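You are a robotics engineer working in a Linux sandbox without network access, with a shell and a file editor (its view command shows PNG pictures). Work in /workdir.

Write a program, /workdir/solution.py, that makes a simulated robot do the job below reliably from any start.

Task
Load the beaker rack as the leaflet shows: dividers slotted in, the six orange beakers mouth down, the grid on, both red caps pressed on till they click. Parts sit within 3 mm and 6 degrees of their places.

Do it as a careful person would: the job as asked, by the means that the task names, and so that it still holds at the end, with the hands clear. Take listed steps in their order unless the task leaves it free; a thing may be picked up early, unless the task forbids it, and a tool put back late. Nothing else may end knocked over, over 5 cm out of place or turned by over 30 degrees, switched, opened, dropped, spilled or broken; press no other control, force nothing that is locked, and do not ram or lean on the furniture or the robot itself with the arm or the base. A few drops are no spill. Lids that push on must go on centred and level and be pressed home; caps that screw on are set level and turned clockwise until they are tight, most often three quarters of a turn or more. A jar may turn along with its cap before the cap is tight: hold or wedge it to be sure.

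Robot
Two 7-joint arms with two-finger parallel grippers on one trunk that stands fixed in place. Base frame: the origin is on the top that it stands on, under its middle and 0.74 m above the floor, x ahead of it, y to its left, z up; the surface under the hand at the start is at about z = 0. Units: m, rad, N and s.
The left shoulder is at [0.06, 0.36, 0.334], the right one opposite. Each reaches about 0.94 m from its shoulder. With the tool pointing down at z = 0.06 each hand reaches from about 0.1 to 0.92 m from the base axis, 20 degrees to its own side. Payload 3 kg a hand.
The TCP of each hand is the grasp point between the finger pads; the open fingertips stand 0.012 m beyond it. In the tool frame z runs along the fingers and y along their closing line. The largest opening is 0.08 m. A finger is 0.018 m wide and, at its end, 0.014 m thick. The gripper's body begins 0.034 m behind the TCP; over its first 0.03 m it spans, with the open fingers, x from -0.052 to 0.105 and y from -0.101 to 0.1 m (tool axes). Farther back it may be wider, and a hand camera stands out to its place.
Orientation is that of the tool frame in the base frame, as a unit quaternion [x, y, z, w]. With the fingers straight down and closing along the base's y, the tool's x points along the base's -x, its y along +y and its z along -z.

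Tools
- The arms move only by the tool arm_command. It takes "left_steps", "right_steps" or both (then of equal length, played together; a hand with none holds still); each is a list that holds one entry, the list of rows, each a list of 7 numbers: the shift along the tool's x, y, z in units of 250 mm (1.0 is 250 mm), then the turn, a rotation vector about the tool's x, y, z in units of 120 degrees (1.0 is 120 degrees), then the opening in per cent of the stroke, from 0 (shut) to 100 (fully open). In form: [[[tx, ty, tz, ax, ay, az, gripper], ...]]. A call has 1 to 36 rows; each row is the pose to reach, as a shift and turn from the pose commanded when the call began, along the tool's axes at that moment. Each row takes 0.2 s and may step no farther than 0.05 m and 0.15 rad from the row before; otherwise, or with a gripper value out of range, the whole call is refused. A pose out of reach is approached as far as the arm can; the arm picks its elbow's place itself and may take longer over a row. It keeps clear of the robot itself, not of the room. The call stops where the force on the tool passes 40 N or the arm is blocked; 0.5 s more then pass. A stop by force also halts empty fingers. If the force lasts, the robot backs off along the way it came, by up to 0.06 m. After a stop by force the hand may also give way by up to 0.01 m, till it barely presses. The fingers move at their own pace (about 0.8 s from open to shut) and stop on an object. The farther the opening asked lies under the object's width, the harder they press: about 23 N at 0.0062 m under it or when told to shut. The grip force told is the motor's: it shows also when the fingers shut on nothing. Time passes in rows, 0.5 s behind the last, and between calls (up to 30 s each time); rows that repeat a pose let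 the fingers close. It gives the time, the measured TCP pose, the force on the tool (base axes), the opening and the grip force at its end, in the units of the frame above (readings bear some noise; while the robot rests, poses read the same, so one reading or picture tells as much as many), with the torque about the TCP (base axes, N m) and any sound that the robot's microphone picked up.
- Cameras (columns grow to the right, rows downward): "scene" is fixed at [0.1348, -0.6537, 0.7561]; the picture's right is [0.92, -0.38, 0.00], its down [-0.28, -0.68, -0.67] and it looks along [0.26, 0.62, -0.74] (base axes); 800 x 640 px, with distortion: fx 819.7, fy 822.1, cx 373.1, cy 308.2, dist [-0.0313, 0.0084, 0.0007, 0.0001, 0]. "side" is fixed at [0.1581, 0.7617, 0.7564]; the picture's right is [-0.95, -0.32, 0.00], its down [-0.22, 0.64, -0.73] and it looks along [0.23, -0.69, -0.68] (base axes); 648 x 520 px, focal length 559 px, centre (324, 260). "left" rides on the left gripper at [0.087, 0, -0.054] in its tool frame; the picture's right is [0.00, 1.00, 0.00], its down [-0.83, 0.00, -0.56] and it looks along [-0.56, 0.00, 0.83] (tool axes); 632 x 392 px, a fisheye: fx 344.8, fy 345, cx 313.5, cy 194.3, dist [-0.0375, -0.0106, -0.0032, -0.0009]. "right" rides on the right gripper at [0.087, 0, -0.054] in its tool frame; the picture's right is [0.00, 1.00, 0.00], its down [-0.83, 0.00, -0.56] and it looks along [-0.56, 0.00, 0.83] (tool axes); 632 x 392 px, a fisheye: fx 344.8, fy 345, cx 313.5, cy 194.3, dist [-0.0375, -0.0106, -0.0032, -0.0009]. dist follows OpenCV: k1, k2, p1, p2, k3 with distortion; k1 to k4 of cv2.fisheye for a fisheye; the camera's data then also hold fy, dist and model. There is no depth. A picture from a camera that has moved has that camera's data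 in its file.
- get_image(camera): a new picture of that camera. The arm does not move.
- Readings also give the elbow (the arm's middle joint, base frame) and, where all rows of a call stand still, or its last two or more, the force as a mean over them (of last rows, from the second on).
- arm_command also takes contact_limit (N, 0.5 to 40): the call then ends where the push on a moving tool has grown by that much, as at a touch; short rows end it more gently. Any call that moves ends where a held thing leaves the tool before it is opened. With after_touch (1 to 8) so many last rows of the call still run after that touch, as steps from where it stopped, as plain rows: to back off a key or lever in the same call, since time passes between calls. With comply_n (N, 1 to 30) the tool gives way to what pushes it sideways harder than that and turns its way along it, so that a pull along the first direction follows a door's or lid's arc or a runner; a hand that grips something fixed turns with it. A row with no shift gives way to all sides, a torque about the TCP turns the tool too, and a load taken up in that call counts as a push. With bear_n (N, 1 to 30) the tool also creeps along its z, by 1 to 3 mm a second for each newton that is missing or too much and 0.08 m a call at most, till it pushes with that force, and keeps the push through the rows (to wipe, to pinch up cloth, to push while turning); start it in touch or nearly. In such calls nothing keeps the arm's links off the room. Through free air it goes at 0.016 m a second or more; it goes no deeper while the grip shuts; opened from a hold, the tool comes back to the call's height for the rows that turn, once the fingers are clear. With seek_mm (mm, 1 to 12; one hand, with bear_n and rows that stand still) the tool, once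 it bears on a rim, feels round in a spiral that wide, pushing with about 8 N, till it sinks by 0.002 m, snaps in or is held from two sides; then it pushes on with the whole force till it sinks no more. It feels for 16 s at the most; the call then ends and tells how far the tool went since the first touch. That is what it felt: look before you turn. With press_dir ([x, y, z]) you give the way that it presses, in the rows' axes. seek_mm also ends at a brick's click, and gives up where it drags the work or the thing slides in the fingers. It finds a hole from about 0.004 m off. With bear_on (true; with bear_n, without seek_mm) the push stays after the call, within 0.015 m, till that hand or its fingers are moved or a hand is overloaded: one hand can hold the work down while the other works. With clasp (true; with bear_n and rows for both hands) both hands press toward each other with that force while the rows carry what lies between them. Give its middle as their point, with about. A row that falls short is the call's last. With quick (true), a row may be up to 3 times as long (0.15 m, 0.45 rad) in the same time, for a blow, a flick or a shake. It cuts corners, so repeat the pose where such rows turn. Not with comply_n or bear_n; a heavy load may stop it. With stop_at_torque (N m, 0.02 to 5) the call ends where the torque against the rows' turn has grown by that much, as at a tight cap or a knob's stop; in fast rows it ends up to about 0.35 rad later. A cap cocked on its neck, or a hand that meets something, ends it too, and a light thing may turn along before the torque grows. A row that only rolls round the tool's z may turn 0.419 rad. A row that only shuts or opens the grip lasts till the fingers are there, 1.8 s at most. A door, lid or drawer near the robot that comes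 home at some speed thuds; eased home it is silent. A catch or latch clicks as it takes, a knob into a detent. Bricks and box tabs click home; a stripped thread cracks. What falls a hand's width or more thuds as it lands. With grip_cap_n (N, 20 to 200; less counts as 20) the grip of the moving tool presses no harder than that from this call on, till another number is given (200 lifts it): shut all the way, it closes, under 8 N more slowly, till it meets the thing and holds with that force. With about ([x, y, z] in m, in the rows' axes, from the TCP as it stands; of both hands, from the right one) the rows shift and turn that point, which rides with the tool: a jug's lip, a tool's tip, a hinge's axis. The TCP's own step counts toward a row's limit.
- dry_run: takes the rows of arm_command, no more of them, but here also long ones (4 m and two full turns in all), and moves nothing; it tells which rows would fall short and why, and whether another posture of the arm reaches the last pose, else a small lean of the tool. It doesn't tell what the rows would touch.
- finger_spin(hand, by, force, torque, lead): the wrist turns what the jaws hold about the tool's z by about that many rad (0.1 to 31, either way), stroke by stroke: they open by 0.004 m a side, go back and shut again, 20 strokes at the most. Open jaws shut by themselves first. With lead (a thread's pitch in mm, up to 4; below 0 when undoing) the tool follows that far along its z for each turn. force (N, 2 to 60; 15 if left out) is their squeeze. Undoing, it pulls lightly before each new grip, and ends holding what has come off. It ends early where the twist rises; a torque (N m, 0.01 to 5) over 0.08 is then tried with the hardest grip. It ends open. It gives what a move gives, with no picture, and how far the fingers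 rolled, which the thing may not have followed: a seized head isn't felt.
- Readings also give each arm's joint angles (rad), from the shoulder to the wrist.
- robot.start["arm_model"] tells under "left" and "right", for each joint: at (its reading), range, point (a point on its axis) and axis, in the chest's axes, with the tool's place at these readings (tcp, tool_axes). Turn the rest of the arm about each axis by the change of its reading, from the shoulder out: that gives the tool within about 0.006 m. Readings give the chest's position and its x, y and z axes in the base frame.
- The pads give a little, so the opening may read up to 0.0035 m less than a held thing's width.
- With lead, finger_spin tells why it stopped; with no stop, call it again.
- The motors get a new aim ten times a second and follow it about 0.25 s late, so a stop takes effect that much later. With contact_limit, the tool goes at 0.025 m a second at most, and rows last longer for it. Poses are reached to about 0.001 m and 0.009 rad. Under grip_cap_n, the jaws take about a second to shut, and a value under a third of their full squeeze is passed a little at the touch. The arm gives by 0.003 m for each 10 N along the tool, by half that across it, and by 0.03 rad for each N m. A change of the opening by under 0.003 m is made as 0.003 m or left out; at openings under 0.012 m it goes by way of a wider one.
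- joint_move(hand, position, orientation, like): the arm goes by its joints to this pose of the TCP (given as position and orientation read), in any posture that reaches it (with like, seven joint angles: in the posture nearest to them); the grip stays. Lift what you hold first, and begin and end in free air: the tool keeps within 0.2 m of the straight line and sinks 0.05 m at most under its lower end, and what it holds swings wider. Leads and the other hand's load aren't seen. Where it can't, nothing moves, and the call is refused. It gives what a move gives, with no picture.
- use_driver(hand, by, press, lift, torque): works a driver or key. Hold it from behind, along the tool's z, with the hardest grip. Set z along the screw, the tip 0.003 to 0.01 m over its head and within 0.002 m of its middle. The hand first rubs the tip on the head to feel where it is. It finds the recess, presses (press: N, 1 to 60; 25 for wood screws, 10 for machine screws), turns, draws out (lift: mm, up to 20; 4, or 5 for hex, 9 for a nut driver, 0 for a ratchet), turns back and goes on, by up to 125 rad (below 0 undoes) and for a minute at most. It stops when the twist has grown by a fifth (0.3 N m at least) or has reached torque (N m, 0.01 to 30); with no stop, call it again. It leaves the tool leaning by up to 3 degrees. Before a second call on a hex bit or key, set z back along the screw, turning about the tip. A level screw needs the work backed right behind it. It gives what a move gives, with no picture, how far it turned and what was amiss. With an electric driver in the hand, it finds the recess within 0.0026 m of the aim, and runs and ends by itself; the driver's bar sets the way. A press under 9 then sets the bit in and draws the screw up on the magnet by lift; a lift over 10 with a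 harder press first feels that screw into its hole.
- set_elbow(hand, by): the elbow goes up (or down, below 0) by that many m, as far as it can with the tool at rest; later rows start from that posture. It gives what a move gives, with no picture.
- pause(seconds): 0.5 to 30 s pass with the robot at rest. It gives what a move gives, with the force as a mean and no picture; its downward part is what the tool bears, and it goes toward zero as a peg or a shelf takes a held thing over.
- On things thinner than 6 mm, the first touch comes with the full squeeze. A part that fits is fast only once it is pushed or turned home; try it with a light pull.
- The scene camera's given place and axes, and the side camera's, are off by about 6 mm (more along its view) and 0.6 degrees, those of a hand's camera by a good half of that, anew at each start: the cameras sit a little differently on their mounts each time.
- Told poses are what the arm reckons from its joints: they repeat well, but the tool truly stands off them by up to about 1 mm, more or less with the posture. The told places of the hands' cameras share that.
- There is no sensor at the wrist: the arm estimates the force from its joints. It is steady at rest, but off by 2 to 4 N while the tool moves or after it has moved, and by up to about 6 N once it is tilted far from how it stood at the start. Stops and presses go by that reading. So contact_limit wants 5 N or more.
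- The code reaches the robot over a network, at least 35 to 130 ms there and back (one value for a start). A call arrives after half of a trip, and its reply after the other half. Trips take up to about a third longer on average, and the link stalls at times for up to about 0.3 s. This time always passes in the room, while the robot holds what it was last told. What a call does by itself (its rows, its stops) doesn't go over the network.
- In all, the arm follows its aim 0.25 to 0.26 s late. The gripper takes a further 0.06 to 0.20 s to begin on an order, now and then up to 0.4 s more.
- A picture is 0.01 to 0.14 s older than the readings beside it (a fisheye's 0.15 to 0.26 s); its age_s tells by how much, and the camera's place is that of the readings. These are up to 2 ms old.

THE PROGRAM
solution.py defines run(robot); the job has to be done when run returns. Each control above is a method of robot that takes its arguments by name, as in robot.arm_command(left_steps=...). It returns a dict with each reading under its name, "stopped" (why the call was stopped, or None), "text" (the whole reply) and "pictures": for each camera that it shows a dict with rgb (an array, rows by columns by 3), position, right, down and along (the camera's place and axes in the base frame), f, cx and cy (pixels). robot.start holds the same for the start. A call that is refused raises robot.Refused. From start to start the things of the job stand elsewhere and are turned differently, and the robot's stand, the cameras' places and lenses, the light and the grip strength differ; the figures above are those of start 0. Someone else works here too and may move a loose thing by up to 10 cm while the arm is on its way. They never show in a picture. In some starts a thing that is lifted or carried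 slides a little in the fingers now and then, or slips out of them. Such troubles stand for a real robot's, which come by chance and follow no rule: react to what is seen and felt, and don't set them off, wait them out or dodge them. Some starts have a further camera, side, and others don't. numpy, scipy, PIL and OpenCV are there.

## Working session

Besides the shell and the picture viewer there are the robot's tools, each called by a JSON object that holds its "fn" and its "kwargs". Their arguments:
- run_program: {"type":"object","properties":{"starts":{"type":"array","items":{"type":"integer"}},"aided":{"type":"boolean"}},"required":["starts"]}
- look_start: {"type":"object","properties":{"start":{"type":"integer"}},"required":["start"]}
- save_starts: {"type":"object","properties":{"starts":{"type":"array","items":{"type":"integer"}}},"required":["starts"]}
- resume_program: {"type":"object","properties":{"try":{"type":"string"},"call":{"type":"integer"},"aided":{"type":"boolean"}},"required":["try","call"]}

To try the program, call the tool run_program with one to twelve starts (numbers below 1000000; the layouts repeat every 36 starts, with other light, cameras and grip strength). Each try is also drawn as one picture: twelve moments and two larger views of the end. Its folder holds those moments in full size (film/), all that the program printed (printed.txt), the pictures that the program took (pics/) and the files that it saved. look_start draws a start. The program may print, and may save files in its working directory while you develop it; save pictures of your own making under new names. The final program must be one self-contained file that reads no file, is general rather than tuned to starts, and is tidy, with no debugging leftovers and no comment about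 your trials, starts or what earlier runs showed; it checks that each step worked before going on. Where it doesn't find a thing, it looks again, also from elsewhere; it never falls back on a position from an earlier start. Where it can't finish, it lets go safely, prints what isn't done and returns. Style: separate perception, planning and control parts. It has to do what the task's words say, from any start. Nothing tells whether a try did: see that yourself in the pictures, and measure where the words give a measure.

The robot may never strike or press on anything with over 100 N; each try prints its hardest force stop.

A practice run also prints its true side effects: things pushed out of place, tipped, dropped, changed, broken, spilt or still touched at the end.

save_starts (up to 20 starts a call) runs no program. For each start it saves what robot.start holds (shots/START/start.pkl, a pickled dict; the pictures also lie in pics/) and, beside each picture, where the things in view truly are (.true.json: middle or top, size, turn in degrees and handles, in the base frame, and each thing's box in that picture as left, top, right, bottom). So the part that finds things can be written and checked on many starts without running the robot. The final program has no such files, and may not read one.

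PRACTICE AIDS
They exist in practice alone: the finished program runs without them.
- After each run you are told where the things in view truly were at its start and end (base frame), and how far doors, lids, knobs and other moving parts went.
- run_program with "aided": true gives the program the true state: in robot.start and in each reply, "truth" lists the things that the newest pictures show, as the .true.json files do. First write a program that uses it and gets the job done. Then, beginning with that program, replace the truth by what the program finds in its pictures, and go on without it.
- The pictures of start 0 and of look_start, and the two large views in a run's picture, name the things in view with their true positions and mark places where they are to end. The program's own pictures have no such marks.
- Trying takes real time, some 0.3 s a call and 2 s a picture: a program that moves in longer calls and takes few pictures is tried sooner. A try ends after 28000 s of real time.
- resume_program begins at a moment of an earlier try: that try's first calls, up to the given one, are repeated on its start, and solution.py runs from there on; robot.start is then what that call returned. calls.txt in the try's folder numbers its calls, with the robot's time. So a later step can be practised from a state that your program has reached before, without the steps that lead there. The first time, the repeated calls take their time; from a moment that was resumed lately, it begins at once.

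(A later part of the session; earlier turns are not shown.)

```bash
cd /workdir; sed -n 294,308p src/30_perception.py; echo ------; sed -n 1,300p src/40_planning.py
```

```text
                for k, part in enumerate((distance < 0.0005, (distance > 0.004) & (distance < 0.012))):
                    kernel = np.float32(part / max(part.sum(), 1) / len(levels))
                    sums[2 * k] += cv2.filter2D(share, -1, kernel, borderType=cv2.BORDER_CONSTANT)
                    sums[2 * k + 1] += cv2.filter2D(seen, -1, kernel, borderType=cv2.BORDER_CONSTANT)
            scores.append(sums[0] / np.maximum(sums[1], 0.6) - 0.6 * sums[2] / np.maximum(sums[3], 0.3))
        best, score = np.argmax(scores, axis=0), np.max(scores, axis=0) * self.within
        found = []
        while len(found) < most and score.max() > least:
            index = np.unravel_index(score.argmax(), score.shape)
            thing = Thing(shape, pose(self.points[index]) @ rests[best[index]], score[index])
            found.append(thing)
            score[footprint(thing.solids, self.points, levels[0]) < 0.015] = 0
            score[np.linalg.norm(self.points - self.points[index], axis=2) < 0.8 * radius] = 0
        return found

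------
# =============================================================================
# Planning
# =============================================================================

JOINT_MARGINS = np.array([0.1, 0.1, 0.1, 0.03, 0.1, 0.12, 0.2])
STRETCHED_ELBOW = 0.95
LINK_RADIUS = 0.06
RAISED_POSTURES = ((-0.3, 0, 2.5, 0, 0.95), (-0.45, 0, 2.3, 0, 1.3), (-0.7, 0, 2.3, 0, 1.55))
STRIDE, SWING = 0.035, 0.13
HEADROOM = 0.017
BACK_OFF = 0.03
STEEP = 0.45
TIGHT = 0.0015
ARM_MARGIN = 0.022


class Arm:
    """The kinematics of one arm, with its elbow kept above the line to the wrist."""

    def __init__(self, start, side):
        model = start["arm_model"][side]
        chest = pose(start["chest position"], np.array(start["chest axes"]).T)
        self.rest = np.array(model["at"])
        self.limits = np.array(model["range"])
        self.points = apply(chest, model["point"])
        self.axes = unit(np.array(model["axis"]) @ chest[:3, :3].T)
        self.tool = chest @ pose(model["tcp"], np.array(model["tool_axes"]).T)
        self.spins = np.zeros((7, 1, 4, 4))     # how each joint's turn moves a point
        self.spins[:, 0, :3, :3] = np.cross(np.eye(3), self.axes[:, None])
        self.spins[:, 0, :3, 3] = np.cross(self.points, self.axes)
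        self.shoulder = self.points[1]
        self.sense = np.sign(self.axes[0, 2])   # the arms are mirror images of each other

    def forward(self, angles):
        """Tool poses, joint points and joint axes for rows of joint angles."""
        turns = (angles - self.rest).T[..., None, None]
        joints = np.eye(4) + np.sin(turns) * self.spins + (1 - np.cos(turns)) * (self.spins @ self.spins)
        frames = np.stack(list(itertools.accumulate(joints, np.matmul)), 1)
        points, axes = ((frames[..., :3, :3] @ vectors[..., None])[..., 0] for vectors in (self.points, self.axes))
        return frames[:, -1] @ self.tool, points + frames[..., :3, 3], axes

    def azimuth(self, points):
        away = np.asarray(points)[..., :2] - self.shoulder[:2]
        return np.arctan2(away[..., 1], away[..., 0])

    def solve(self, poses):
        """Joint angles for the poses, and by how much they stay inside their limits."""
        poses = np.asarray(poses)
        azimuth = self.azimuth(poses[:, :3, 3])
        angles = np.tile([0, 0.1, 0, 2.2, 0, 0.8, 0], (len(poses), 1))
        angles[:, 0] = self.sense * azimuth
        angles[:, 6] = self.sense * (azimuth - np.arctan2(-poses[:, 0, 1], poses[:, 1, 1]))
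        moving = [0, 1, 3, 4, 5, 6]
        for _ in range(20):
            tools, points, axes = self.forward(angles)
            spin = np.cross(tools[:, :3, :3], poses[:, :3, :3], axis=1).sum(2) / 2
            error = np.c_[(poses - tools)[:, :3, 3], 0.3 * spin]
            if np.abs(error).max() < 1e-6:
                break
            rows = np.concatenate([np.cross(axes, tools[:, None, :3, 3] - points), 0.3 * axes], 2)
            rows = rows[:, moving]
            normal = rows @ rows.transpose(0, 2, 1) + 1e-4 * np.eye(6)
            step = np.linalg.solve(normal, rows @ error[:, :, None])[:, :, 0]
            angles[:, moving] += step / np.maximum(1, np.abs(step).max(1, keepdims=True) / 0.4)
            angles[:, 3] = np.clip(angles[:, 3], 0.6, 3.3)
        middle = self.limits[6].mean()
        angles[:, 6] = wrap(angles[:, 6] - middle) + middle
        room = np.minimum(angles - self.limits[:, 0], self.limits[:, 1] - angles) - JOINT_MARGINS
        room = np.minimum(room.min(1), angles[:, 3] - STRETCHED_ELBOW)
        return angles, np.where(np.abs(tools - poses).max((1, 2)) < 1e-3, room, -1)

    def sweep(self, postures):
        """Rows of joint angles after the first posture through the others, in steps that the tool may take."""
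        fine = np.vstack([np.linspace(a, b, 20, endpoint=False) for a, b in zip(postures, postures[1:])] + postures[-1:])
        tools = self.forward(fine)[0]
        turned = Rotation.from_matrix(tools[:, :3, :3])
        steps = np.max([np.linalg.norm(np.diff(tools[:, :3, 3], axis=0), axis=1) / STRIDE,
                        (turned[1:] * turned[:-1].inv()).magnitude() / SWING,
                        np.abs(np.diff(fine, axis=0)).max(1) / (1.5 * SWING)], axis=0)
        way = np.r_[0, np.cumsum(steps + 1e-4)]
        return np.array([np.interp(way[-1] * ease(way[-1]), way, joint) for joint in fine.T]).T

    def balls(self, angles):
        """Centres of the balls that cover the links; the first six cover the upper arm."""
        tools, points, axes = self.forward(angles)
        shoulder, upper, elbow, wrist, flange = (points[:, k] for k in (1, 2, 3, 4, 6))
        forearm, inward, along = -self.sense * axes[:, 4], self.sense * axes[:, 5], tools[:, :3, 2]
        centres = [shoulder + side * axes[:, 1] for side in (0, 0.072, -0.072)]
        centres += [shoulder + part * (upper - shoulder) for part in (0.33, 0.62, 0.9)]
        centres += [elbow + side * axes[:, 3] for side in (0.055, -0.055)]
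        centres += [wrist + back * forearm for back in (0.32, 0.25, 0.18)]
        centres += [wrist + 0.1 * forearm + 0.06 * inward, wrist + 0.072 * inward, wrist]
        centres += [flange - back * along for back in (0.05, 0.135)]
        return np.stack(centres, 1)

    def solids(self, angles, opening, margin=ARM_MARGIN):
        angles = np.array([angles])
        hand = placed(hand_solids(opening), self.forward(angles)[0][0])
        return grown(hand + [Solid.ball(centre, LINK_RADIUS) for centre in self.balls(angles)[0]], margin)


def slab(height):
    return Solid.box((-1, 2), (-2, 2), (-1, height))


def nearest(clouds, solids, ample=0.04):
    """For each cloud of points the distance to the nearest solid, up to `ample`."""
    points = np.ascontiguousarray(clouds.reshape(-1, 3).T)
    distances = np.full(points.shape[1], ample)
    bounds = np.array([solid.bounds for solid in solids]) + [[-ample], [ample]]
    for k in np.flatnonzero(((bounds[:, 0] < points.max(1)) & (bounds[:, 1] > points.min(1))).all(1)):
        close = np.flatnonzero(((points > bounds[k, 0, :, None]) & (points < bounds[k, 1, :, None])).all(0))
        if len(close):
            distances[close] = np.minimum(distances[close], solids[k].distance(points[:, close].T))
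    return distances.reshape(len(clouds), -1).min(1)


@dataclass
class Space:
    """What one arm has to keep clear of, and what it carries (in the tool frame)."""

    arm: Arm
    obstacles: list
    opening: float = STROKE
    load: list = field(default_factory=list)

    @cached_property
    def skin(self):
        return np.vstack([hand_skin(round(self.opening, 3))] + [solid.skin(0.012) for solid in self.load])

    def free(self, angles):
        """For each row of joint angles, the distance to the nearest obstacle."""
        links = nearest(self.arm.balls(angles)[:, 8:], self.obstacles, 0.1) - LINK_RADIUS
        return np.minimum(nearest(carried(self.skin, self.arm.forward(angles)[0]), self.obstacles), links)

    def clearance(self, poses):
        """For each pose: the room left to the joints, and to the obstacles."""
        angles, room = self.arm.solve(poses)
        free = np.full(len(angles), -1.0)
        if (room > 0).any():
            free[room > 0] = self.free(angles[room > 0])
        return room, free

    def route(self, start, goal, margin=0.015):
        """Postures that lead clear of everything from the start's joint angles to the goal's pose, or None."""
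        (end,), (room,) = self.arm.solve([goal])
        ends = np.array([start, end])
        first, last = self.free(ends)
        if room < 0 or last < 0:
            return None
        for postures in self._detours(ends):
            angles = self.arm.sweep([start, *postures, end])
            rows = np.arange(len(angles))
            needed = np.minimum(margin, np.minimum(first + 0.003 * rows, last + 0.003 * rows[::-1]) - 0.003)
            if (self.free(angles) > needed).all():
                return [*postures, end]
        return None

    def _detours(self, ends):
        """Postures to pass between the two ends, from none to the widest detour."""
        yield []
        for rise in (0.03, 0.06, 0.1, 0.16, 0.24):
            angles, room = self.arm.solve(shift(z=rise) @ self.arm.forward(ends)[0])
            yield from (angles[:1][room[:1] > 0], angles[1:][room[1:] > 0], angles[room > 0])
        for posture in RAISED_POSTURES:
            raised = np.c_[ends[:, :1], [posture] * 2, ends[:, 6:]]
            yield from ([raised.mean(0)], raised[:1], raised[1:], raised)


def ease(count):
    """Fractions of a way of `count` full steps, with a gentle start and end."""
    steps = np.array([0.4] + [1.0] * max(0, math.ceil(count - 0.8)) + [0.4])
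    return np.cumsum(steps) / steps.sum()


def line(start, goal, stride):
    """Poses along the straight way from start to goal."""
    step = untwist(inverse(start) @ goal)
    count = max(np.linalg.norm(step[:3]) / stride, np.linalg.norm(step[3:]) / SWING)
    return [start @ twist(step * part) for part in ease(count)]


def parking(arm):
    """Where a hand waits out of the other's way."""
    sign = np.sign(arm.shoulder[1])
    return shift(0.33, 0.66 * sign, 0.34) @ downward(45 * DEGREE * sign)


# ---- where to look from -----------------------------------------------------

def gaze(target, yaw, pitch, distance, aim=(0, 0)):
    """The tool pose that has the target at that distance from its camera, at the aim in its picture."""
    tool = downward(yaw, pitch)
    tool[:3, 3] = target - apply(tool @ CAMERA_MOUNT, distance * unit(np.r_[aim, 1]))
    return tool


def vantages(space, target, distance, aside=False):
    """Clear tool poses from which the camera sees the target: in the middle, or also to a side."""
    aims = ((0, 0), (0.75, 0), (-0.75, 0), (0.6, 0.3), (-0.6, 0.3)) if aside else ((0, 0),)
    poses = np.array([gaze(target, yaw * DEGREE, pitch * DEGREE, reach * distance, aim)
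                      for yaw in range(0, 360, 15) for pitch in (-10, 5, 20, 32)
                      for reach in (1, 1.15, 1.35, 1.6) for aim in aims])
    room, free = space.clearance(poses)
    return poses[(room > 0.08) & (free > 0.02)]


def viewpoints(poses, arm, camera, points, blockers, count, taken=()):
    """Those of the tool poses that show the points best, from directions unlike each other and those taken."""
    points = points[::len(points) // 40 + 1]
    target = points.mean(0)
    eyes = (poses @ camera.mount)[:, :3, 3] - target
    blockers = [solid for solid in blockers if solid.distance(target) < 0.3]
    merit = np.array([Viewpoint(camera, tool, STROKE).shows(points, blockers).mean() for tool in poses])
    merit = 1.5 * merit - 3 * np.linalg.norm(eyes, axis=1)
    directions, chosen = [unit(apply(tool, camera.mount[:3, 3]) - target) for tool in taken], []
    for _ in range(count):
        apart = np.min([np.linalg.norm(unit(eyes) - direction, axis=1) for direction in directions] or [0], axis=0)
        chosen.append(np.argmax(merit + np.minimum(apart, 0.9)))
        directions.append(unit(eyes[chosen[-1]]))
    return by_roll(poses[sorted(set(chosen))], arm)


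def spread_out(poses, arm, count):
    """Some of the tool poses that differ most in their turn."""
    turned = Rotation.from_matrix(poses[:, :3, :3])
    low = 3 * poses[:, 2, 3]
    chosen = [np.argmin(low)]
    while len(chosen) < count:
        apart = np.min([(turned * turned[k].inv()).magnitude() for k in chosen], axis=0)
        chosen.append(np.argmax(apart - low))
    return by_roll(poses[sorted(set(chosen))], arm)


def by_roll(poses, arm):
    return poses[np.argsort(arm.solve(poses)[0][:, 6])]


# ---- how to hold things -----------------------------------------------------

@dataclass(eq=False)
class Grip:
    """A tool pose in the frame of a thing, the thing's width there, and how awkward it is.

    With `graze` the fingertips go down to what the thing lies on.
    """

    tool: np.ndarray
    width: float
    cost: float = 0.0
    graze: bool = False

    @property
    def taking(self):
        return min(STROKE, self.width + (0.012 if self.graze else 0.018))

    @property
    def leaving(self):
        return min(STROKE, max(0.014, self.width + 0.008))


def fitting(shape, grips):
    """The grips in which the hand stays clear of the thing itself."""
    return [grip for grip in grips
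            if nearest(apply(grip.tool, hand_skin(round(grip.leaving, 3)))[None], shape.solids)[0] > 0.0005]


@cache
def usual_grips(shape):
    """The grips from above."""
    holds = {LONG_DIVIDER: [(x, 0.049, 0, DIVIDER_THICKNESS, 20 * abs(x)) for x in (0, 0.012, -0.012, 0.05, -0.05)],
             SHORT_DIVIDER: [(sign * x, 0.05, 0, DIVIDER_THICKNESS, 25 * x)
                             for x in (0.018, 0.027, 0.036) for sign in (1, -1)],
             BEAKER: [(0, 0.074, 0, 0.048, 0), (0, 0.081, 0, 0.048, 0.9)],
             GRID: [(0, 0.021, math.pi / 2, 0.06, 0), (0, 0.021, 0, 0.012, 0.3)],
             CAP: [(0, 0.016, 0, 0.02, 0), (0, 0.021, 0, 0.02, 1.3)]}[shape]
    grips = []
    for (x, z, yaw, width, cost), pitch in itertools.product(holds, [*range(-40, 40, 8), *range(40, 57, 4)]):
        tool = downward(yaw, pitch * DEGREE)
        dip = lowest(tool, skin_of(finger_solids(width), 1)) + FINGERTIP
        toll = (pitch / 40) ** 2 + max(0, -pitch / 120)
        grips.append(Grip(shift(x, 0, z - dip * (shape is CAP)) @ tool, width, cost + toll))
    return fitting(shape, grips)


@cache
def other_grips(shape):
    """The grips for things that have fallen over."""
    sweep = [downward(0, pitch * DEGREE) for pitch in range(0, 360, 15)]
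    if shape.round:
        holds = {BEAKER: [(0.068, 0, 0.048), (0.055, 0.006, 0.05), (0.04, 0.014, 0.051), (0.015, 0.006, 0.054)],
                 CAP: [(0.01, 0.004, 0.02), (0.01, 0.007, 0.02), (0.012, 0.009, 0.02)]}[shape]
        return fitting(shape, [Grip(shift(z=z) @ tool @ shift(z=-back), width, 1) for z, back, width in holds for tool in sweep])
    if shape is GRID:
        return []
    half, middle = shape.solids[0].half[0] - 0.008, DIVIDER_HEIGHT / 2
    stations = np.linspace(-half, half, 9)
    rim = [(x, z) for x in stations for z in (0.007, DIVIDER_HEIGHT - 0.007)] + [(half, middle), (-half, middle)]
    grips = [Grip(shift(x, 0, z) @ tool, DIVIDER_THICKNESS, 0.8 + 8 * abs(x)) for x, z in rim for tool in sweep]
    for x, pitch, roll, flip in itertools.product(stations, (0, 15, -15, 30, -30), (0, 9, -9, 18, -18), (0, math.pi)):
```

```bash
cd /workdir; sed -n 300,560p src/40_planning.py
```

```text
    for x, pitch, roll, flip in itertools.product(stations, (0, 15, -15, 30, -30), (0, 9, -9, 18, -18), (0, math.pi)):
        tool = shift(x, 0, middle) @ turn(X, math.pi / 2) @ downward(flip) @ turn(Y, pitch * DEGREE) @ turn(X, roll * DEGREE)
        tips = apply(tool, [(along, across, FINGERTIP) for along in (0.009, -0.009) for across in (middle, -middle)])
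        depth = tips[:, 1].reshape(2, 2).max(0).min() - DIVIDER_THICKNESS / 2
        grips.append(Grip(shift(y=-depth) @ tool, DIVIDER_HEIGHT * math.cos(roll * DEGREE),
                          1 + 8 * abs(x) + 0.05 * abs(pitch) + 0.05 * abs(roll), graze=True))
    return fitting(shape, grips)


@cache
def spins(shape):
    """The turns about its own axis that leave a thing as it is."""
    return np.array([turn(Z, angle) for angle in np.arange(0, 2 * math.pi - 0.01, shape.symmetry or 10 * DEGREE)])


def backed_off(tools, distance):
    """The tools drawn back along their pads, as steeply upward as that goes."""
    closing = tools[..., :3, 1]
    backed = tools.copy()
    backed[..., :3, 3] += distance * unit(Z - closing * closing[..., 2:])
    return backed


def lowest(tools, skin):
    return (tools[..., 2, :3] @ skin.T).min(-1) + tools[..., 2, 3]


def hovering(tools, skin, height):
    """The tools backed off and raised until the skin passes over that height."""
    raised = backed_off(tools, BACK_OFF)
    raised[..., 2, 3] += np.maximum(0, height + HEADROOM - lowest(raised, skin))
    return raised


# ---- what to do next --------------------------------------------------------

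@dataclass(eq=False)
class Take:
    """An arm's hold on a thing; `tool` is the grip's pose with the spin that suits the thing where it is."""

    side: str
    thing: Thing
    grip: Grip
    tool: np.ndarray = None
    mark: float = 0.0


@dataclass(eq=False)
class Move:
    """A thing's way to a pose: into its place, to the other hand's grip, or else onto the table."""

    take: Take
    goal: np.ndarray
    mark: float
    place: Place = None
    partner: Grip = None


def best(options):
    return max(options, key=lambda option: option.mark, default=None)


def opposite(side):
    return SIDES[1 - SIDES.index(side)]


class Planner:
    """Chooses things, arms, grips and goals."""

    def __init__(self, arms, bench):
        self.arms, self.bench = arms, bench
        self.parked = {side: arm.solids(arm.solve([parking(arm)])[0][0], STROKE) for side, arm in arms.items()}
        self.shunned = []

    def shun(self, side, tool):
        """Remember a pose at which an arm met with trouble."""
        self.shunned.append((side, tool))

    def next_move(self, shape):
        """The best thing of a shape to take next, and where to bring it."""
        things = self.bench.lying(shape)
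        things = [thing for thing in things if self.bench.on_rack(thing)] or things
        usual = self.takes(things, usual_grips(shape))
        return self.seating(usual) or self.roundabout(usual + self.takes(things, other_grips(shape)))

    def roundabout(self, takes):
        if takes and takes[0].thing.shape.round:
            return self.relay(takes)
        return self.seating(takes) or self.handover(takes)

    def rate(self, side, shape, poses, grips, jaws, without):
        """Marks (grips by poses of a thing) for the room that a hand has there, and on its way there."""
        arm, bench = self.arms[side], self.bench
        tools = poses[None] @ np.array([grip.tool for grip in grips])[:, None]
        marks = np.full(tools.shape[:2], -np.inf)
        steep = tools[..., 2, 2] < -STEEP
        room = np.full(marks.shape, -1.0)
        if steep.any():
            room[steep] = arm.solve(tools[steep])[1]
        near, height = bench.solids(*without) + [slab(0)], bench.height()
        high = [slab(height), *bench.tall(), *self.parked[opposite(side)]]
        for row in np.flatnonzero((room > 0).any(1)):
            grip, columns = grips[row], np.flatnonzero(room[row] > 0)
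            there = backed_off(tools[row, columns], 0.004 * grip.graze)
            low = Space(arm, near, getattr(grip, jaws))
            free = nearest(carried(low.skin, there), near, 0.02)
            if not (free > TIGHT).any():
                continue
            columns, there, free = (values[free > TIGHT] for values in (columns, there, free))
            above = Space(arm, high, STROKE, placed(shape.solids, inverse(grip.tool)))
            top = hovering(there, above.skin, height)
            free = np.minimum(free, low.clearance(there)[1])
            for passed in (backed_off(there, BACK_OFF / 2), backed_off(there, BACK_OFF), (there + top) / 2):
                free = np.minimum(free, nearest(carried(low.skin, passed), near, 0.02))
                local = np.linalg.inv(poses[columns]) @ passed
                free[nearest(carried(low.skin, local), shape.solids) < 0] = -1
            top_room, top_free = above.clearance(top)
            least = np.minimum(room[row, columns], top_room)
            mark = 2 * np.minimum(free / 0.008, 1) + np.minimum(least / 0.25, 1) + 5 * np.minimum(free, 0.02) + 0.1 * least
            mark -= np.maximum(0, np.linalg.norm(there[:, :3, 3] - arm.shoulder, axis=1) - 0.55)
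            marks[row, columns] = np.where((free > TIGHT) & (top_room > 0.02) & (top_free > 0.012), mark, -np.inf)
        for tool in (tool for troubled, tool in self.shunned if troubled == side):
            apart = np.linalg.norm(tools[..., :3, :3] - tool[:3, :3], axis=(2, 3))
            marks -= 1.2 * np.exp(-(apart / 0.6) ** 2) * (np.linalg.norm((tools - tool)[..., :3, 3], axis=2) < 0.03)
        return marks

    def takes(self, things, grips, without=()):
        """For each arm, thing and grip the best spin, the best first."""
        found = []
        for side, thing in itertools.product(self.arms, things if grips else []):
            turned = spins(thing.shape)
            marks = self.rate(side, thing.shape, thing.pose @ turned, grips, "taking", [thing, *without])
            found += [Take(side, thing, grip, turned[row.argmax()] @ grip.tool, row.max() - grip.cost)
                      for grip, row in zip(grips, marks) if row.max() > -np.inf]
        return sorted(found, key=lambda take: -take.mark)

    def moves(self, takes, poses, without=(), place=None):
        """For the takes that can leave their thing at one of the poses, the best of those poses.

        At a place in the rack it is better if the camera faces the rack's middle.
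        """
        found = []
        for side in self.arms:
            own = [take for take in takes if take.side == side]
            grips = list(dict.fromkeys(take.grip for take in own))
            if own:
                marks = self.rate(side, own[0].thing.shape, poses, grips, "leaving", [*(t.thing for t in own), *without])
                tools = poses[None] @ np.array([grip.tool for grip in grips])[:, None]
                outward = ((tools[..., :3, 3] - self.bench.rack.middle) * tools[..., :3, 0]).sum(-1)
                rows = dict(zip(grips, marks + 3 * outward.clip(-0.1, 0.1) * bool(place)))
                found += [Move(take, poses[rows[take.grip].argmax()], take.mark + rows[take.grip].max(), place)
                          for take in own if rows[take.grip].max() > -np.inf]
        return found

    def seating(self, takes, without=()):
        """Share out the vacant places among the things, and begin with the hardest pair."""
        if not takes:
            return None
        bench, things = self.bench, list(dict.fromkeys(take.thing for take in takes))
        staying = [thing for thing in bench.loose if thing not in [*things, *without]]
        table = []
        for place in bench.vacant(things[0].shape):
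            part = bench.part(place)
            open_ = all(thing.distance(part.skin).min() > 0 for thing in staying)
            moves = self.moves(takes, part.pose @ spins(place.shape), without, place) if open_ else []
            table.append([best(move for move in moves if move.take.thing is thing) for thing in things])
        marks = np.array([[move.mark if move else -100 for move in row] for row in table])
        marks -= 2 * marks.max(1, keepdims=True).clip(0)
        pairs = [table[row][column] for row, column in zip(*linear_sum_assignment(marks, maximize=True))]
        return min(filter(None, pairs), key=lambda move: move.mark, default=None)

    def relay(self, takes):
        """Set a round thing down on bare table so that it is easier to take from there."""
        bench, shape = self.bench, takes[0].thing.shape
        takes = takes[:40]
        things = [take.thing for take in takes]
        room = np.min([solid.distance(bench.bare + 0.004 * Z) for solid in bench.solids(*set(things))], axis=0)
        reach = np.abs(bench.bare[:, 0] - 0.37) + 0.5 * np.abs(bench.bare[:, 1])
        away = np.linalg.norm(bench.bare - things[0].middle, axis=1)
        order = np.argsort(reach + away - 5 * np.minimum(room, 0.11))
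        spots = bench.bare[order[room[order] > 0.055]][:36:2]
        leans = [(0,), (-14, 14) if shape is BEAKER else (-24, -12, 12, 24)]
        if any(lean(thing.pose) > 2 for thing in things):
            leans.append((-93, 93))
        for angles, spot in itertools.product(leans, spots):
            rests = np.array([turn(Y, angle * DEGREE) @ pose(-shape.middle) for angle in angles])
            rests[:, 2, 3] -= lowest(rests, shape.skin)
            move = best(self.moves(takes, (pose(spot) @ spins(shape)[:, None] @ rests).reshape(-1, 4, 4)))
            if move:
                left = [Thing(shape, resting(move.goal))]
                gone = [move.take.thing]
                if (self.seating(self.takes(left, usual_grips(shape), gone), gone) if lean(left[0].pose) < 1
                        else self.takes(left, other_grips(shape), gone)):
                    return move
        return None

    def handover(self, takes):
        """Pass a divider to the other hand, which takes it by its top edge."""
        if not takes or takes[0].thing.shape not in DIVIDERS:
            return None
        shape, gone = takes[0].thing.shape, [take.thing for take in takes]
        grips = usual_grips(shape)
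        seats = np.vstack([self.bench.rack.pose @ place.pose @ spins(shape) for place in self.bench.vacant(shape)])
        seat_marks = {side: self.rate(side, shape, seats, grips, "leaving", gone).max(1) for side in self.arms}
        pairs = []
        for take in takes[:150]:
            holder = placed(hand_solids(take.grip.taking), take.grip.tool)
            for grip, mark in zip(grips, seat_marks[opposite(take.side)]):
                for spin in spins(shape) if mark > -np.inf else ():
                    partner = Grip(spin @ grip.tool, grip.width)
                    free = nearest(apply(partner.tool, hand_skin(partner.taking))[None], holder, 0.02)[0]
                    if free > 0.008:
                        pairs.append(Move(take, None, take.mark + mark - grip.cost + 100 * free, partner=partner))
        for move in sorted(pairs, key=lambda pair: -pair.mark)[:40]:
            move.goal = self.meeting(move)
            if move.goal is not None:
                return move
        return None

    def meeting(self, move):
        """A pose in the air at which both hands can hold the thing, or None."""
        bench, shape, side = self.bench, move.take.thing.shape, move.take.side
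        holder, taker = self.arms[side], self.arms[opposite(side)]
        between = unit(move.take.grip.tool[:3, 2] + move.partner.tool[:3, 2])
        upright = pose(rotation=Rotation.align_vectors([-Z], [between])[0].as_matrix()) @ pose(-shape.middle)
        poses = np.array([shift(x, y, bench.height() + z) @ turn(Z, yaw * DEGREE) @ upright
                          for x in (0.32, 0.4) for y in (-0.12, 0, 0.12) for z in (0.11, 0.16) for yaw in range(0, 360, 15)])
        around = [slab(bench.height()), *bench.tall()]
        held = placed(shape.solids, inverse(move.take.grip.tool))
        rooms = []
        for arm, grip, load in ((holder, move.take.grip, held), (taker, move.partner, [])):
            room, free = Space(arm, around, STROKE, load).clearance(poses @ grip.tool)
            rooms.append(np.where(free > 0.02, np.minimum(room, 0.3), -1))
        room = np.min(rooms, axis=0)
        for index in np.argsort(0.5 * poses[:, 2, 3] - room)[:min(20, np.sum(room > 0.08))]:
            angles = holder.solve([poses[index] @ move.take.grip.tool])[0][0]
            tools = [poses[index] @ move.partner.tool @ shift(z=-back) for back in (0, 0.03, 0.06)]
            approach, reached = taker.solve(tools)
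            links = nearest(taker.balls(approach)[:, 6:], holder.solids(angles, STROKE, 0), 0.1) - LINK_RADIUS
            hands = Space(taker, holder.solids(angles, move.take.grip.taking, 0), move.partner.taking).free(approach)
            if reached.min() > 0.03 and links.min() > 0.015 and hands.min() > 0.006:
                return poses[index]
        return None


def resting(matrix):
    """Where a round thing comes to rest that is let go at this pose."""
    return pose(matrix[:3, 3] * (1, 1, 0)) if lean(matrix) < 1 else matrix
```

```bash
cd /workdir; cat src/50_control.py; cat tools/devlog.py tools/build.sh
```

```text
# =============================================================================
# Control
# =============================================================================

ROWS_PER_CALL = 36
ROW_SHIFT = 0.25
ROW_TURN = 120 * DEGREE
TOUCH = 8


class Link:
    """The robot's tools, with the newest readings kept."""

    def __init__(self, robot):
        self.robot = robot
        self.readings = robot.start

    def call(self, tool, **arguments):
        try:
            reply = getattr(self.robot, tool)(**arguments)
        except self.robot.Refused as refusal:
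            raise Setback(f"{tool} was refused: {refusal}") from refusal
        if "left_position" in reply:
            self.readings = reply
        return reply


@dataclass(eq=False)
class Load(Thing):
    """A held thing, with its pose in the tool frame."""

    width: float = 0.0
    source: np.ndarray = None   # the pose of the tool when it was taken
    first: Sighting = None      # how the hand's own camera saw it then
    usual: bool = True          # whether it was taken upright and from above
    refusals: int = 0           # how often it would not go into its place

    @property
    def grip(self):
        return Grip(inverse(self.pose), self.width)


class Hand:
    """One arm with its gripper and camera."""

    def __init__(self, link, side):
        self.link, self.side = link, side
        self.arm = Arm(link.readings, side)
        self.camera = Camera(link.readings["pictures"][side])
        self.asked = STROKE
        self.load = None
        self.clicked = False

    def reading(self, name):
        return self.link.readings[f"{self.side}_{name}"]

    @property
    def pose(self):
        return pose(self.reading("position"), Rotation.from_quat(self.reading("orientation")).as_matrix())

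    @property
    def width(self):
        return self.reading("width")

    @property
    def angles(self):
        return np.array(self.reading("joint angles"))

    def check(self, reply, goal):
        """Raise a setback if the load is gone, or the arm ended astray; tell whether a force stopped it."""
        self.clicked |= any(sound in str(reply.get("heard")) for sound in ("snap", "click"))
        if self.load and ("left the tool" in str(reply["stopped"]) or self.width < 0.5 * self.load.width):
            load, self.load = self.load, None
            raise Loss(Thing(load.shape, self.pose @ load.pose))
        distance, angle = gap(goal, self.pose)
        if not reply["stopped"] and (distance > 0.012 or angle > 0.08):
            raise Setback(f"the {self.side} arm fell short of its aim")
        return bool(reply["stopped"])

    def follow(self, poses, **options):
        """Go through the poses; tell whether the arm was stopped on the way."""
        poses = list(poses)
        while poses:
            rows, local = [], inverse(self.pose)
            while poses and len(rows) < ROWS_PER_CALL:
                step = untwist(local @ poses[0])
                if np.linalg.norm(step[3:]) > 2.9:
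                    break
                rows.append([*step[:3] / ROW_SHIFT, *step[3:] / ROW_TURN, 100 * self.asked / STROKE])
                goal = poses.pop(0)
            steps = {f"{self.side}_steps": [np.array(rows).tolist()]}
            if self.check(self.link.call("arm_command", **steps, **options), goal):
                return True
        return False

    def move(self, poses):
        """Go through the poses in free air, and come to rest."""
        if self.follow([*poses, poses[-1], poses[-1]]):
            raise Setback(f"the {self.side} arm met something")

    def slide(self, goal, stride=0.025):
        self.move(line(self.pose, goal, stride))

    def swing(self, angles):
        """Go by the joints to a posture."""
        goal = self.arm.forward(np.array([angles]))[0][0]
        orientation = Rotation.from_matrix(goal[:3, :3]).as_quat()
        reply = self.link.call("joint_move", hand=self.side, position=goal[:3, 3].tolist(),
                               orientation=orientation.tolist(), like=angles.tolist())
        if self.check(reply, goal):
            raise Setback(f"the {self.side} arm met something")

    def feel(self, goal, limit=TOUCH, stride=0.01):
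        """Go slowly toward the goal; tell whether something was touched on the way."""
        return self.follow([*line(self.pose, goal, stride), goal, goal], contact_limit=limit)

    def grip(self, opening):
        self.asked = opening
        self.follow([self.pose] * 3)

    def release(self, opening):
        self.load = None
        self.grip(opening)

    def snap(self):
        """A picture from the hand's camera, with the camera's pose as the tool's readings give it."""
        picture = self.link.call("get_image", camera=self.side)["pictures"][self.side]
        axes = np.array([picture["right"], picture["down"], picture["along"]]).T
        turned = Rotation.from_matrix(axes @ CAMERA_MOUNT[:3, :3].T).as_matrix()
        return View(self.camera, picture["rgb"], pose(self.reading("position"), turned), self.width)

    def held(self):
        """The load where it now is."""
        return Thing(self.load.shape, self.pose @ self.load.pose)

    def solids(self, margin):
        return self.arm.solids(self.angles, self.width, margin) + (self.held().solids if self.load else [])


class Pilot:
    """Moves the hands about over the bench, clear of its things and of each other."""

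    def __init__(self, hands, bench):
        self.hands, self.bench = hands, bench

    def other(self, hand):
        return self.hands[opposite(hand.side)]

    def airspace(self, hand):
        other = self.other(hand)
        obstacles = [slab(self.bench.height()), *self.bench.tall(), *other.solids(ARM_MARGIN * self.parked(other))]
        return Space(hand.arm, obstacles, max(hand.width, hand.asked), hand.load.solids if hand.load else [])

    def travel(self, hand, goal):
        """An empty hand goes by its joints, a loaded one gently by rows."""
        route = self.airspace(hand).route(hand.angles, goal)
        if route is None:
            raise Setback(f"the {hand.side} hand has no clear way")
        if hand.load:
            hand.move([*hand.arm.forward(hand.arm.sweep([hand.angles, *route]))[0]])
        for angles in route[-1:] if hand.load else route:
            if np.abs(angles - hand.angles).max() > (0.5 if hand.load else 0.02):
                hand.swing(angles)

    @staticmethod
    def parked(hand):
        return gap(hand.pose, parking(hand.arm))[0] < 0.02

    def park(self, hand):
        if not self.parked(hand):
            self.withdraw(hand)
            self.travel(hand, parking(hand.arm))

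    def above(self, hand, tool, load=None):
        """The pose from which the hand comes down to this pose of its tool."""
        load = load or hand.load
        return hovering(tool, Space(hand.arm, [], STROKE, load.solids if load else []).skin, self.bench.height())

    def withdraw(self, hand):
        """Rise from among the things."""
        skin, height = self.airspace(hand).skin, self.bench.height()
        if lowest(hand.pose, skin) < height + HEADROOM - 0.005:
            start, top = hand.pose, hovering(hand.pose, skin, height)
            middle = backed_off(start, BACK_OFF)
            hand.move(line(start, middle, 0.008) + line(middle, top, 0.02))

    def look_from(self, hand, tool):
        self.travel(hand, tool)
        hand.move([hand.pose])
        return hand.snap()

    def look_at(self, hand, points, blockers, distance, count, taken=(), aside=False):
        """Views of the points from several directions."""
        options = vantages(self.airspace(hand), points.mean(0), distance, aside)
        if not len(options):
            return []
        blockers = blockers + self.other(hand).solids(0)
        return [self.look_from(hand, tool)
                for tool in viewpoints(options, hand.arm, hand.camera, points, blockers, count, taken)]

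    def onlooker(self, target, distance):
        """The hand that has the most places to look at the target from, with the other one parked."""
        around = [slab(self.bench.height()), *self.bench.tall()]
        hand = max(self.hands.values(),
                   key=lambda hand: len(vantages(Space(hand.arm, around), target, distance)) * (1.5 - self.parked(hand) / 2))
        self.park(self.other(hand))
        self.withdraw(hand)
        hand.asked = STROKE
        hand.move([hand.pose])
        return hand


# ---- development wrapper: records the calls of a try -------------------------
_real_run = run
_NOTES = []
np.set_printoptions(precision=1, suppress=True, linewidth=200)


def tw(matrix):
    return "[" + " ".join("%.1f" % v for v in untwist(matrix) * np.repeat([1e3, 57.3], 3)) + "]"


def between(first, second, frame=None):
    frame = first if frame is None else frame
    return tw(inverse(frame) @ second @ inverse(first) @ frame)


def extra(reply):
    usual = ("left", "right", "chest", "time", "pictures", "truth", "text")
    return {k: str(v)[11:62] if k == "stopped" else v for k, v in reply.items() if not k.startswith(usual + ("stopped in",)) and v is not None}


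def note(*items):
    def show(t):
        if isinstance(t, Thing):
            return "%s(%.4f %.4f %.4f y%.1f l%.1f s%.2f)" % (t.shape.name, *t.pose[:3, 3], np.degrees(heading(t.pose)), np.degrees(lean(t.pose)), t.support)
        return "%.4g" % t if isinstance(t, float) else str(t)
    _NOTES.append("#%d " % (len(REC.log) - 1) + " ".join(map(show, items)))


class _Recorder:
    def __init__(self, robot):
        self._robot, self.start, self.Refused, self.log = robot, robot.start, robot.Refused, []
        self.log.append(("start", {}, self._slim(robot.start)))
        globals()["REC"] = self

    def _slim(self, reply):
        out = {k: v for k, v in reply.items() if k != "pictures"}
        out["pictures"] = {c: {k: v for k, v in p.items() if k != "rgb"} for c, p in reply.get("pictures", {}).items()}
        if "truth" in reply:
            self.truth = reply["truth"]
        return out

    def __getattr__(self, name):
        def call(**kw):
            try:
                reply = getattr(self._robot, name)(**kw)
            except self._robot.Refused as e:
                self.log.append((name, kw, {"refused": str(e)}))
                note("REFUSED", str(e)[:200])
                raise
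            self.log.append((name, kw, self._slim(reply)))
            if name != "get_image" and extra(reply):
                note("    >", extra(reply))
            return reply
        return call


def run(robot):
    import pickle, traceback
    rec = _Recorder(robot)
    try:
        _real_run(rec)
    except Exception:
        note(traceback.format_exc())
        raise
    finally:
        pickle.dump(rec.log, open("log.pkl", "wb"))
        open("notes.txt", "w").write("\n".join(_NOTES) + "\n")


# ---- forced drops, to practise the recoveries ----------------------------------
DROPS = {}   # shape name -> chance per carry
#DROPS#
_follow = Hand.follow
_STATE = {"rng": None, "load": None, "rows": None, "count": {}}


def _dropping(self, poses, **options):
    poses = list(poses)
    if _STATE["rng"] is None:
        _STATE["rng"] = np.random.default_rng(int(1e4 * abs(sum(REC.start["left_position"]) + 7 * sum(REC.start["right_position"]))) + int(REC.start["pictures"]["left"]["rgb"].sum()))
    rng = _STATE["rng"]
    if self.load is not None and self.load is not _STATE["load"] and self.asked == 0:
        name = self.load.shape.name
        _STATE["load"] = self.load
        fresh = self.load.usual and _STATE["count"].get(name, 0) < 1
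        _STATE["rows"] = int(rng.integers(4, 26)) if fresh and rng.random() < DROPS.get(name, 0) else None
    if self.load is None or _STATE["rows"] is None or options:
        return _follow(self, poses, **options)
    k = _STATE["rows"]
    if k >= len(poses):
        _STATE["rows"] -= len(poses)
        return _follow(self, poses, **options)
    _STATE["rows"] = None
    load = self.load
    _STATE["count"][load.shape.name] = 1
    local, part = inverse(self.pose), poses[:min(k + 3, 34)]
    rows = [[*untwist(local @ p)[:3] / ROW_SHIFT, *untwist(local @ p)[3:] / ROW_TURN, 0 if i < len(part) - 3 else min(100, 100 * (self.width + 0.01) / STROKE)] for i, p in enumerate(part)]
    self.link.call("arm_command", **{f"{self.side}_steps": [np.array(rows).tolist()]})
    note("FORCED DROP", load.shape.name, self.pose[:3, 3] * 1000)
    self.load = None
    raise Loss(Thing(load.shape, self.pose @ load.pose))


Hand.follow = _dropping
#!/bin/bash
# build.sh [dev] [job file]: joins src/ into solution.py
cd /workdir
JOB=${2:-src/60_job.py}
{ for f in src/[0-5]*.py; do cat $f; printf '\n\n'; done; cat $JOB; } > tmp/joined.py
grep -v '#DEV$' tmp/joined.py > lib_built.py
if [ "$1" = dev ]; then cat tmp/joined.py tools/devlog.py | sed "s/^#DROPS#/${DROPS:-}/" > solution.py; else cp lib_built.py solution.py; fi
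python3 -c "import ast;ast.parse(open('solution.py').read());ast.parse(open('lib_built.py').read())"
```

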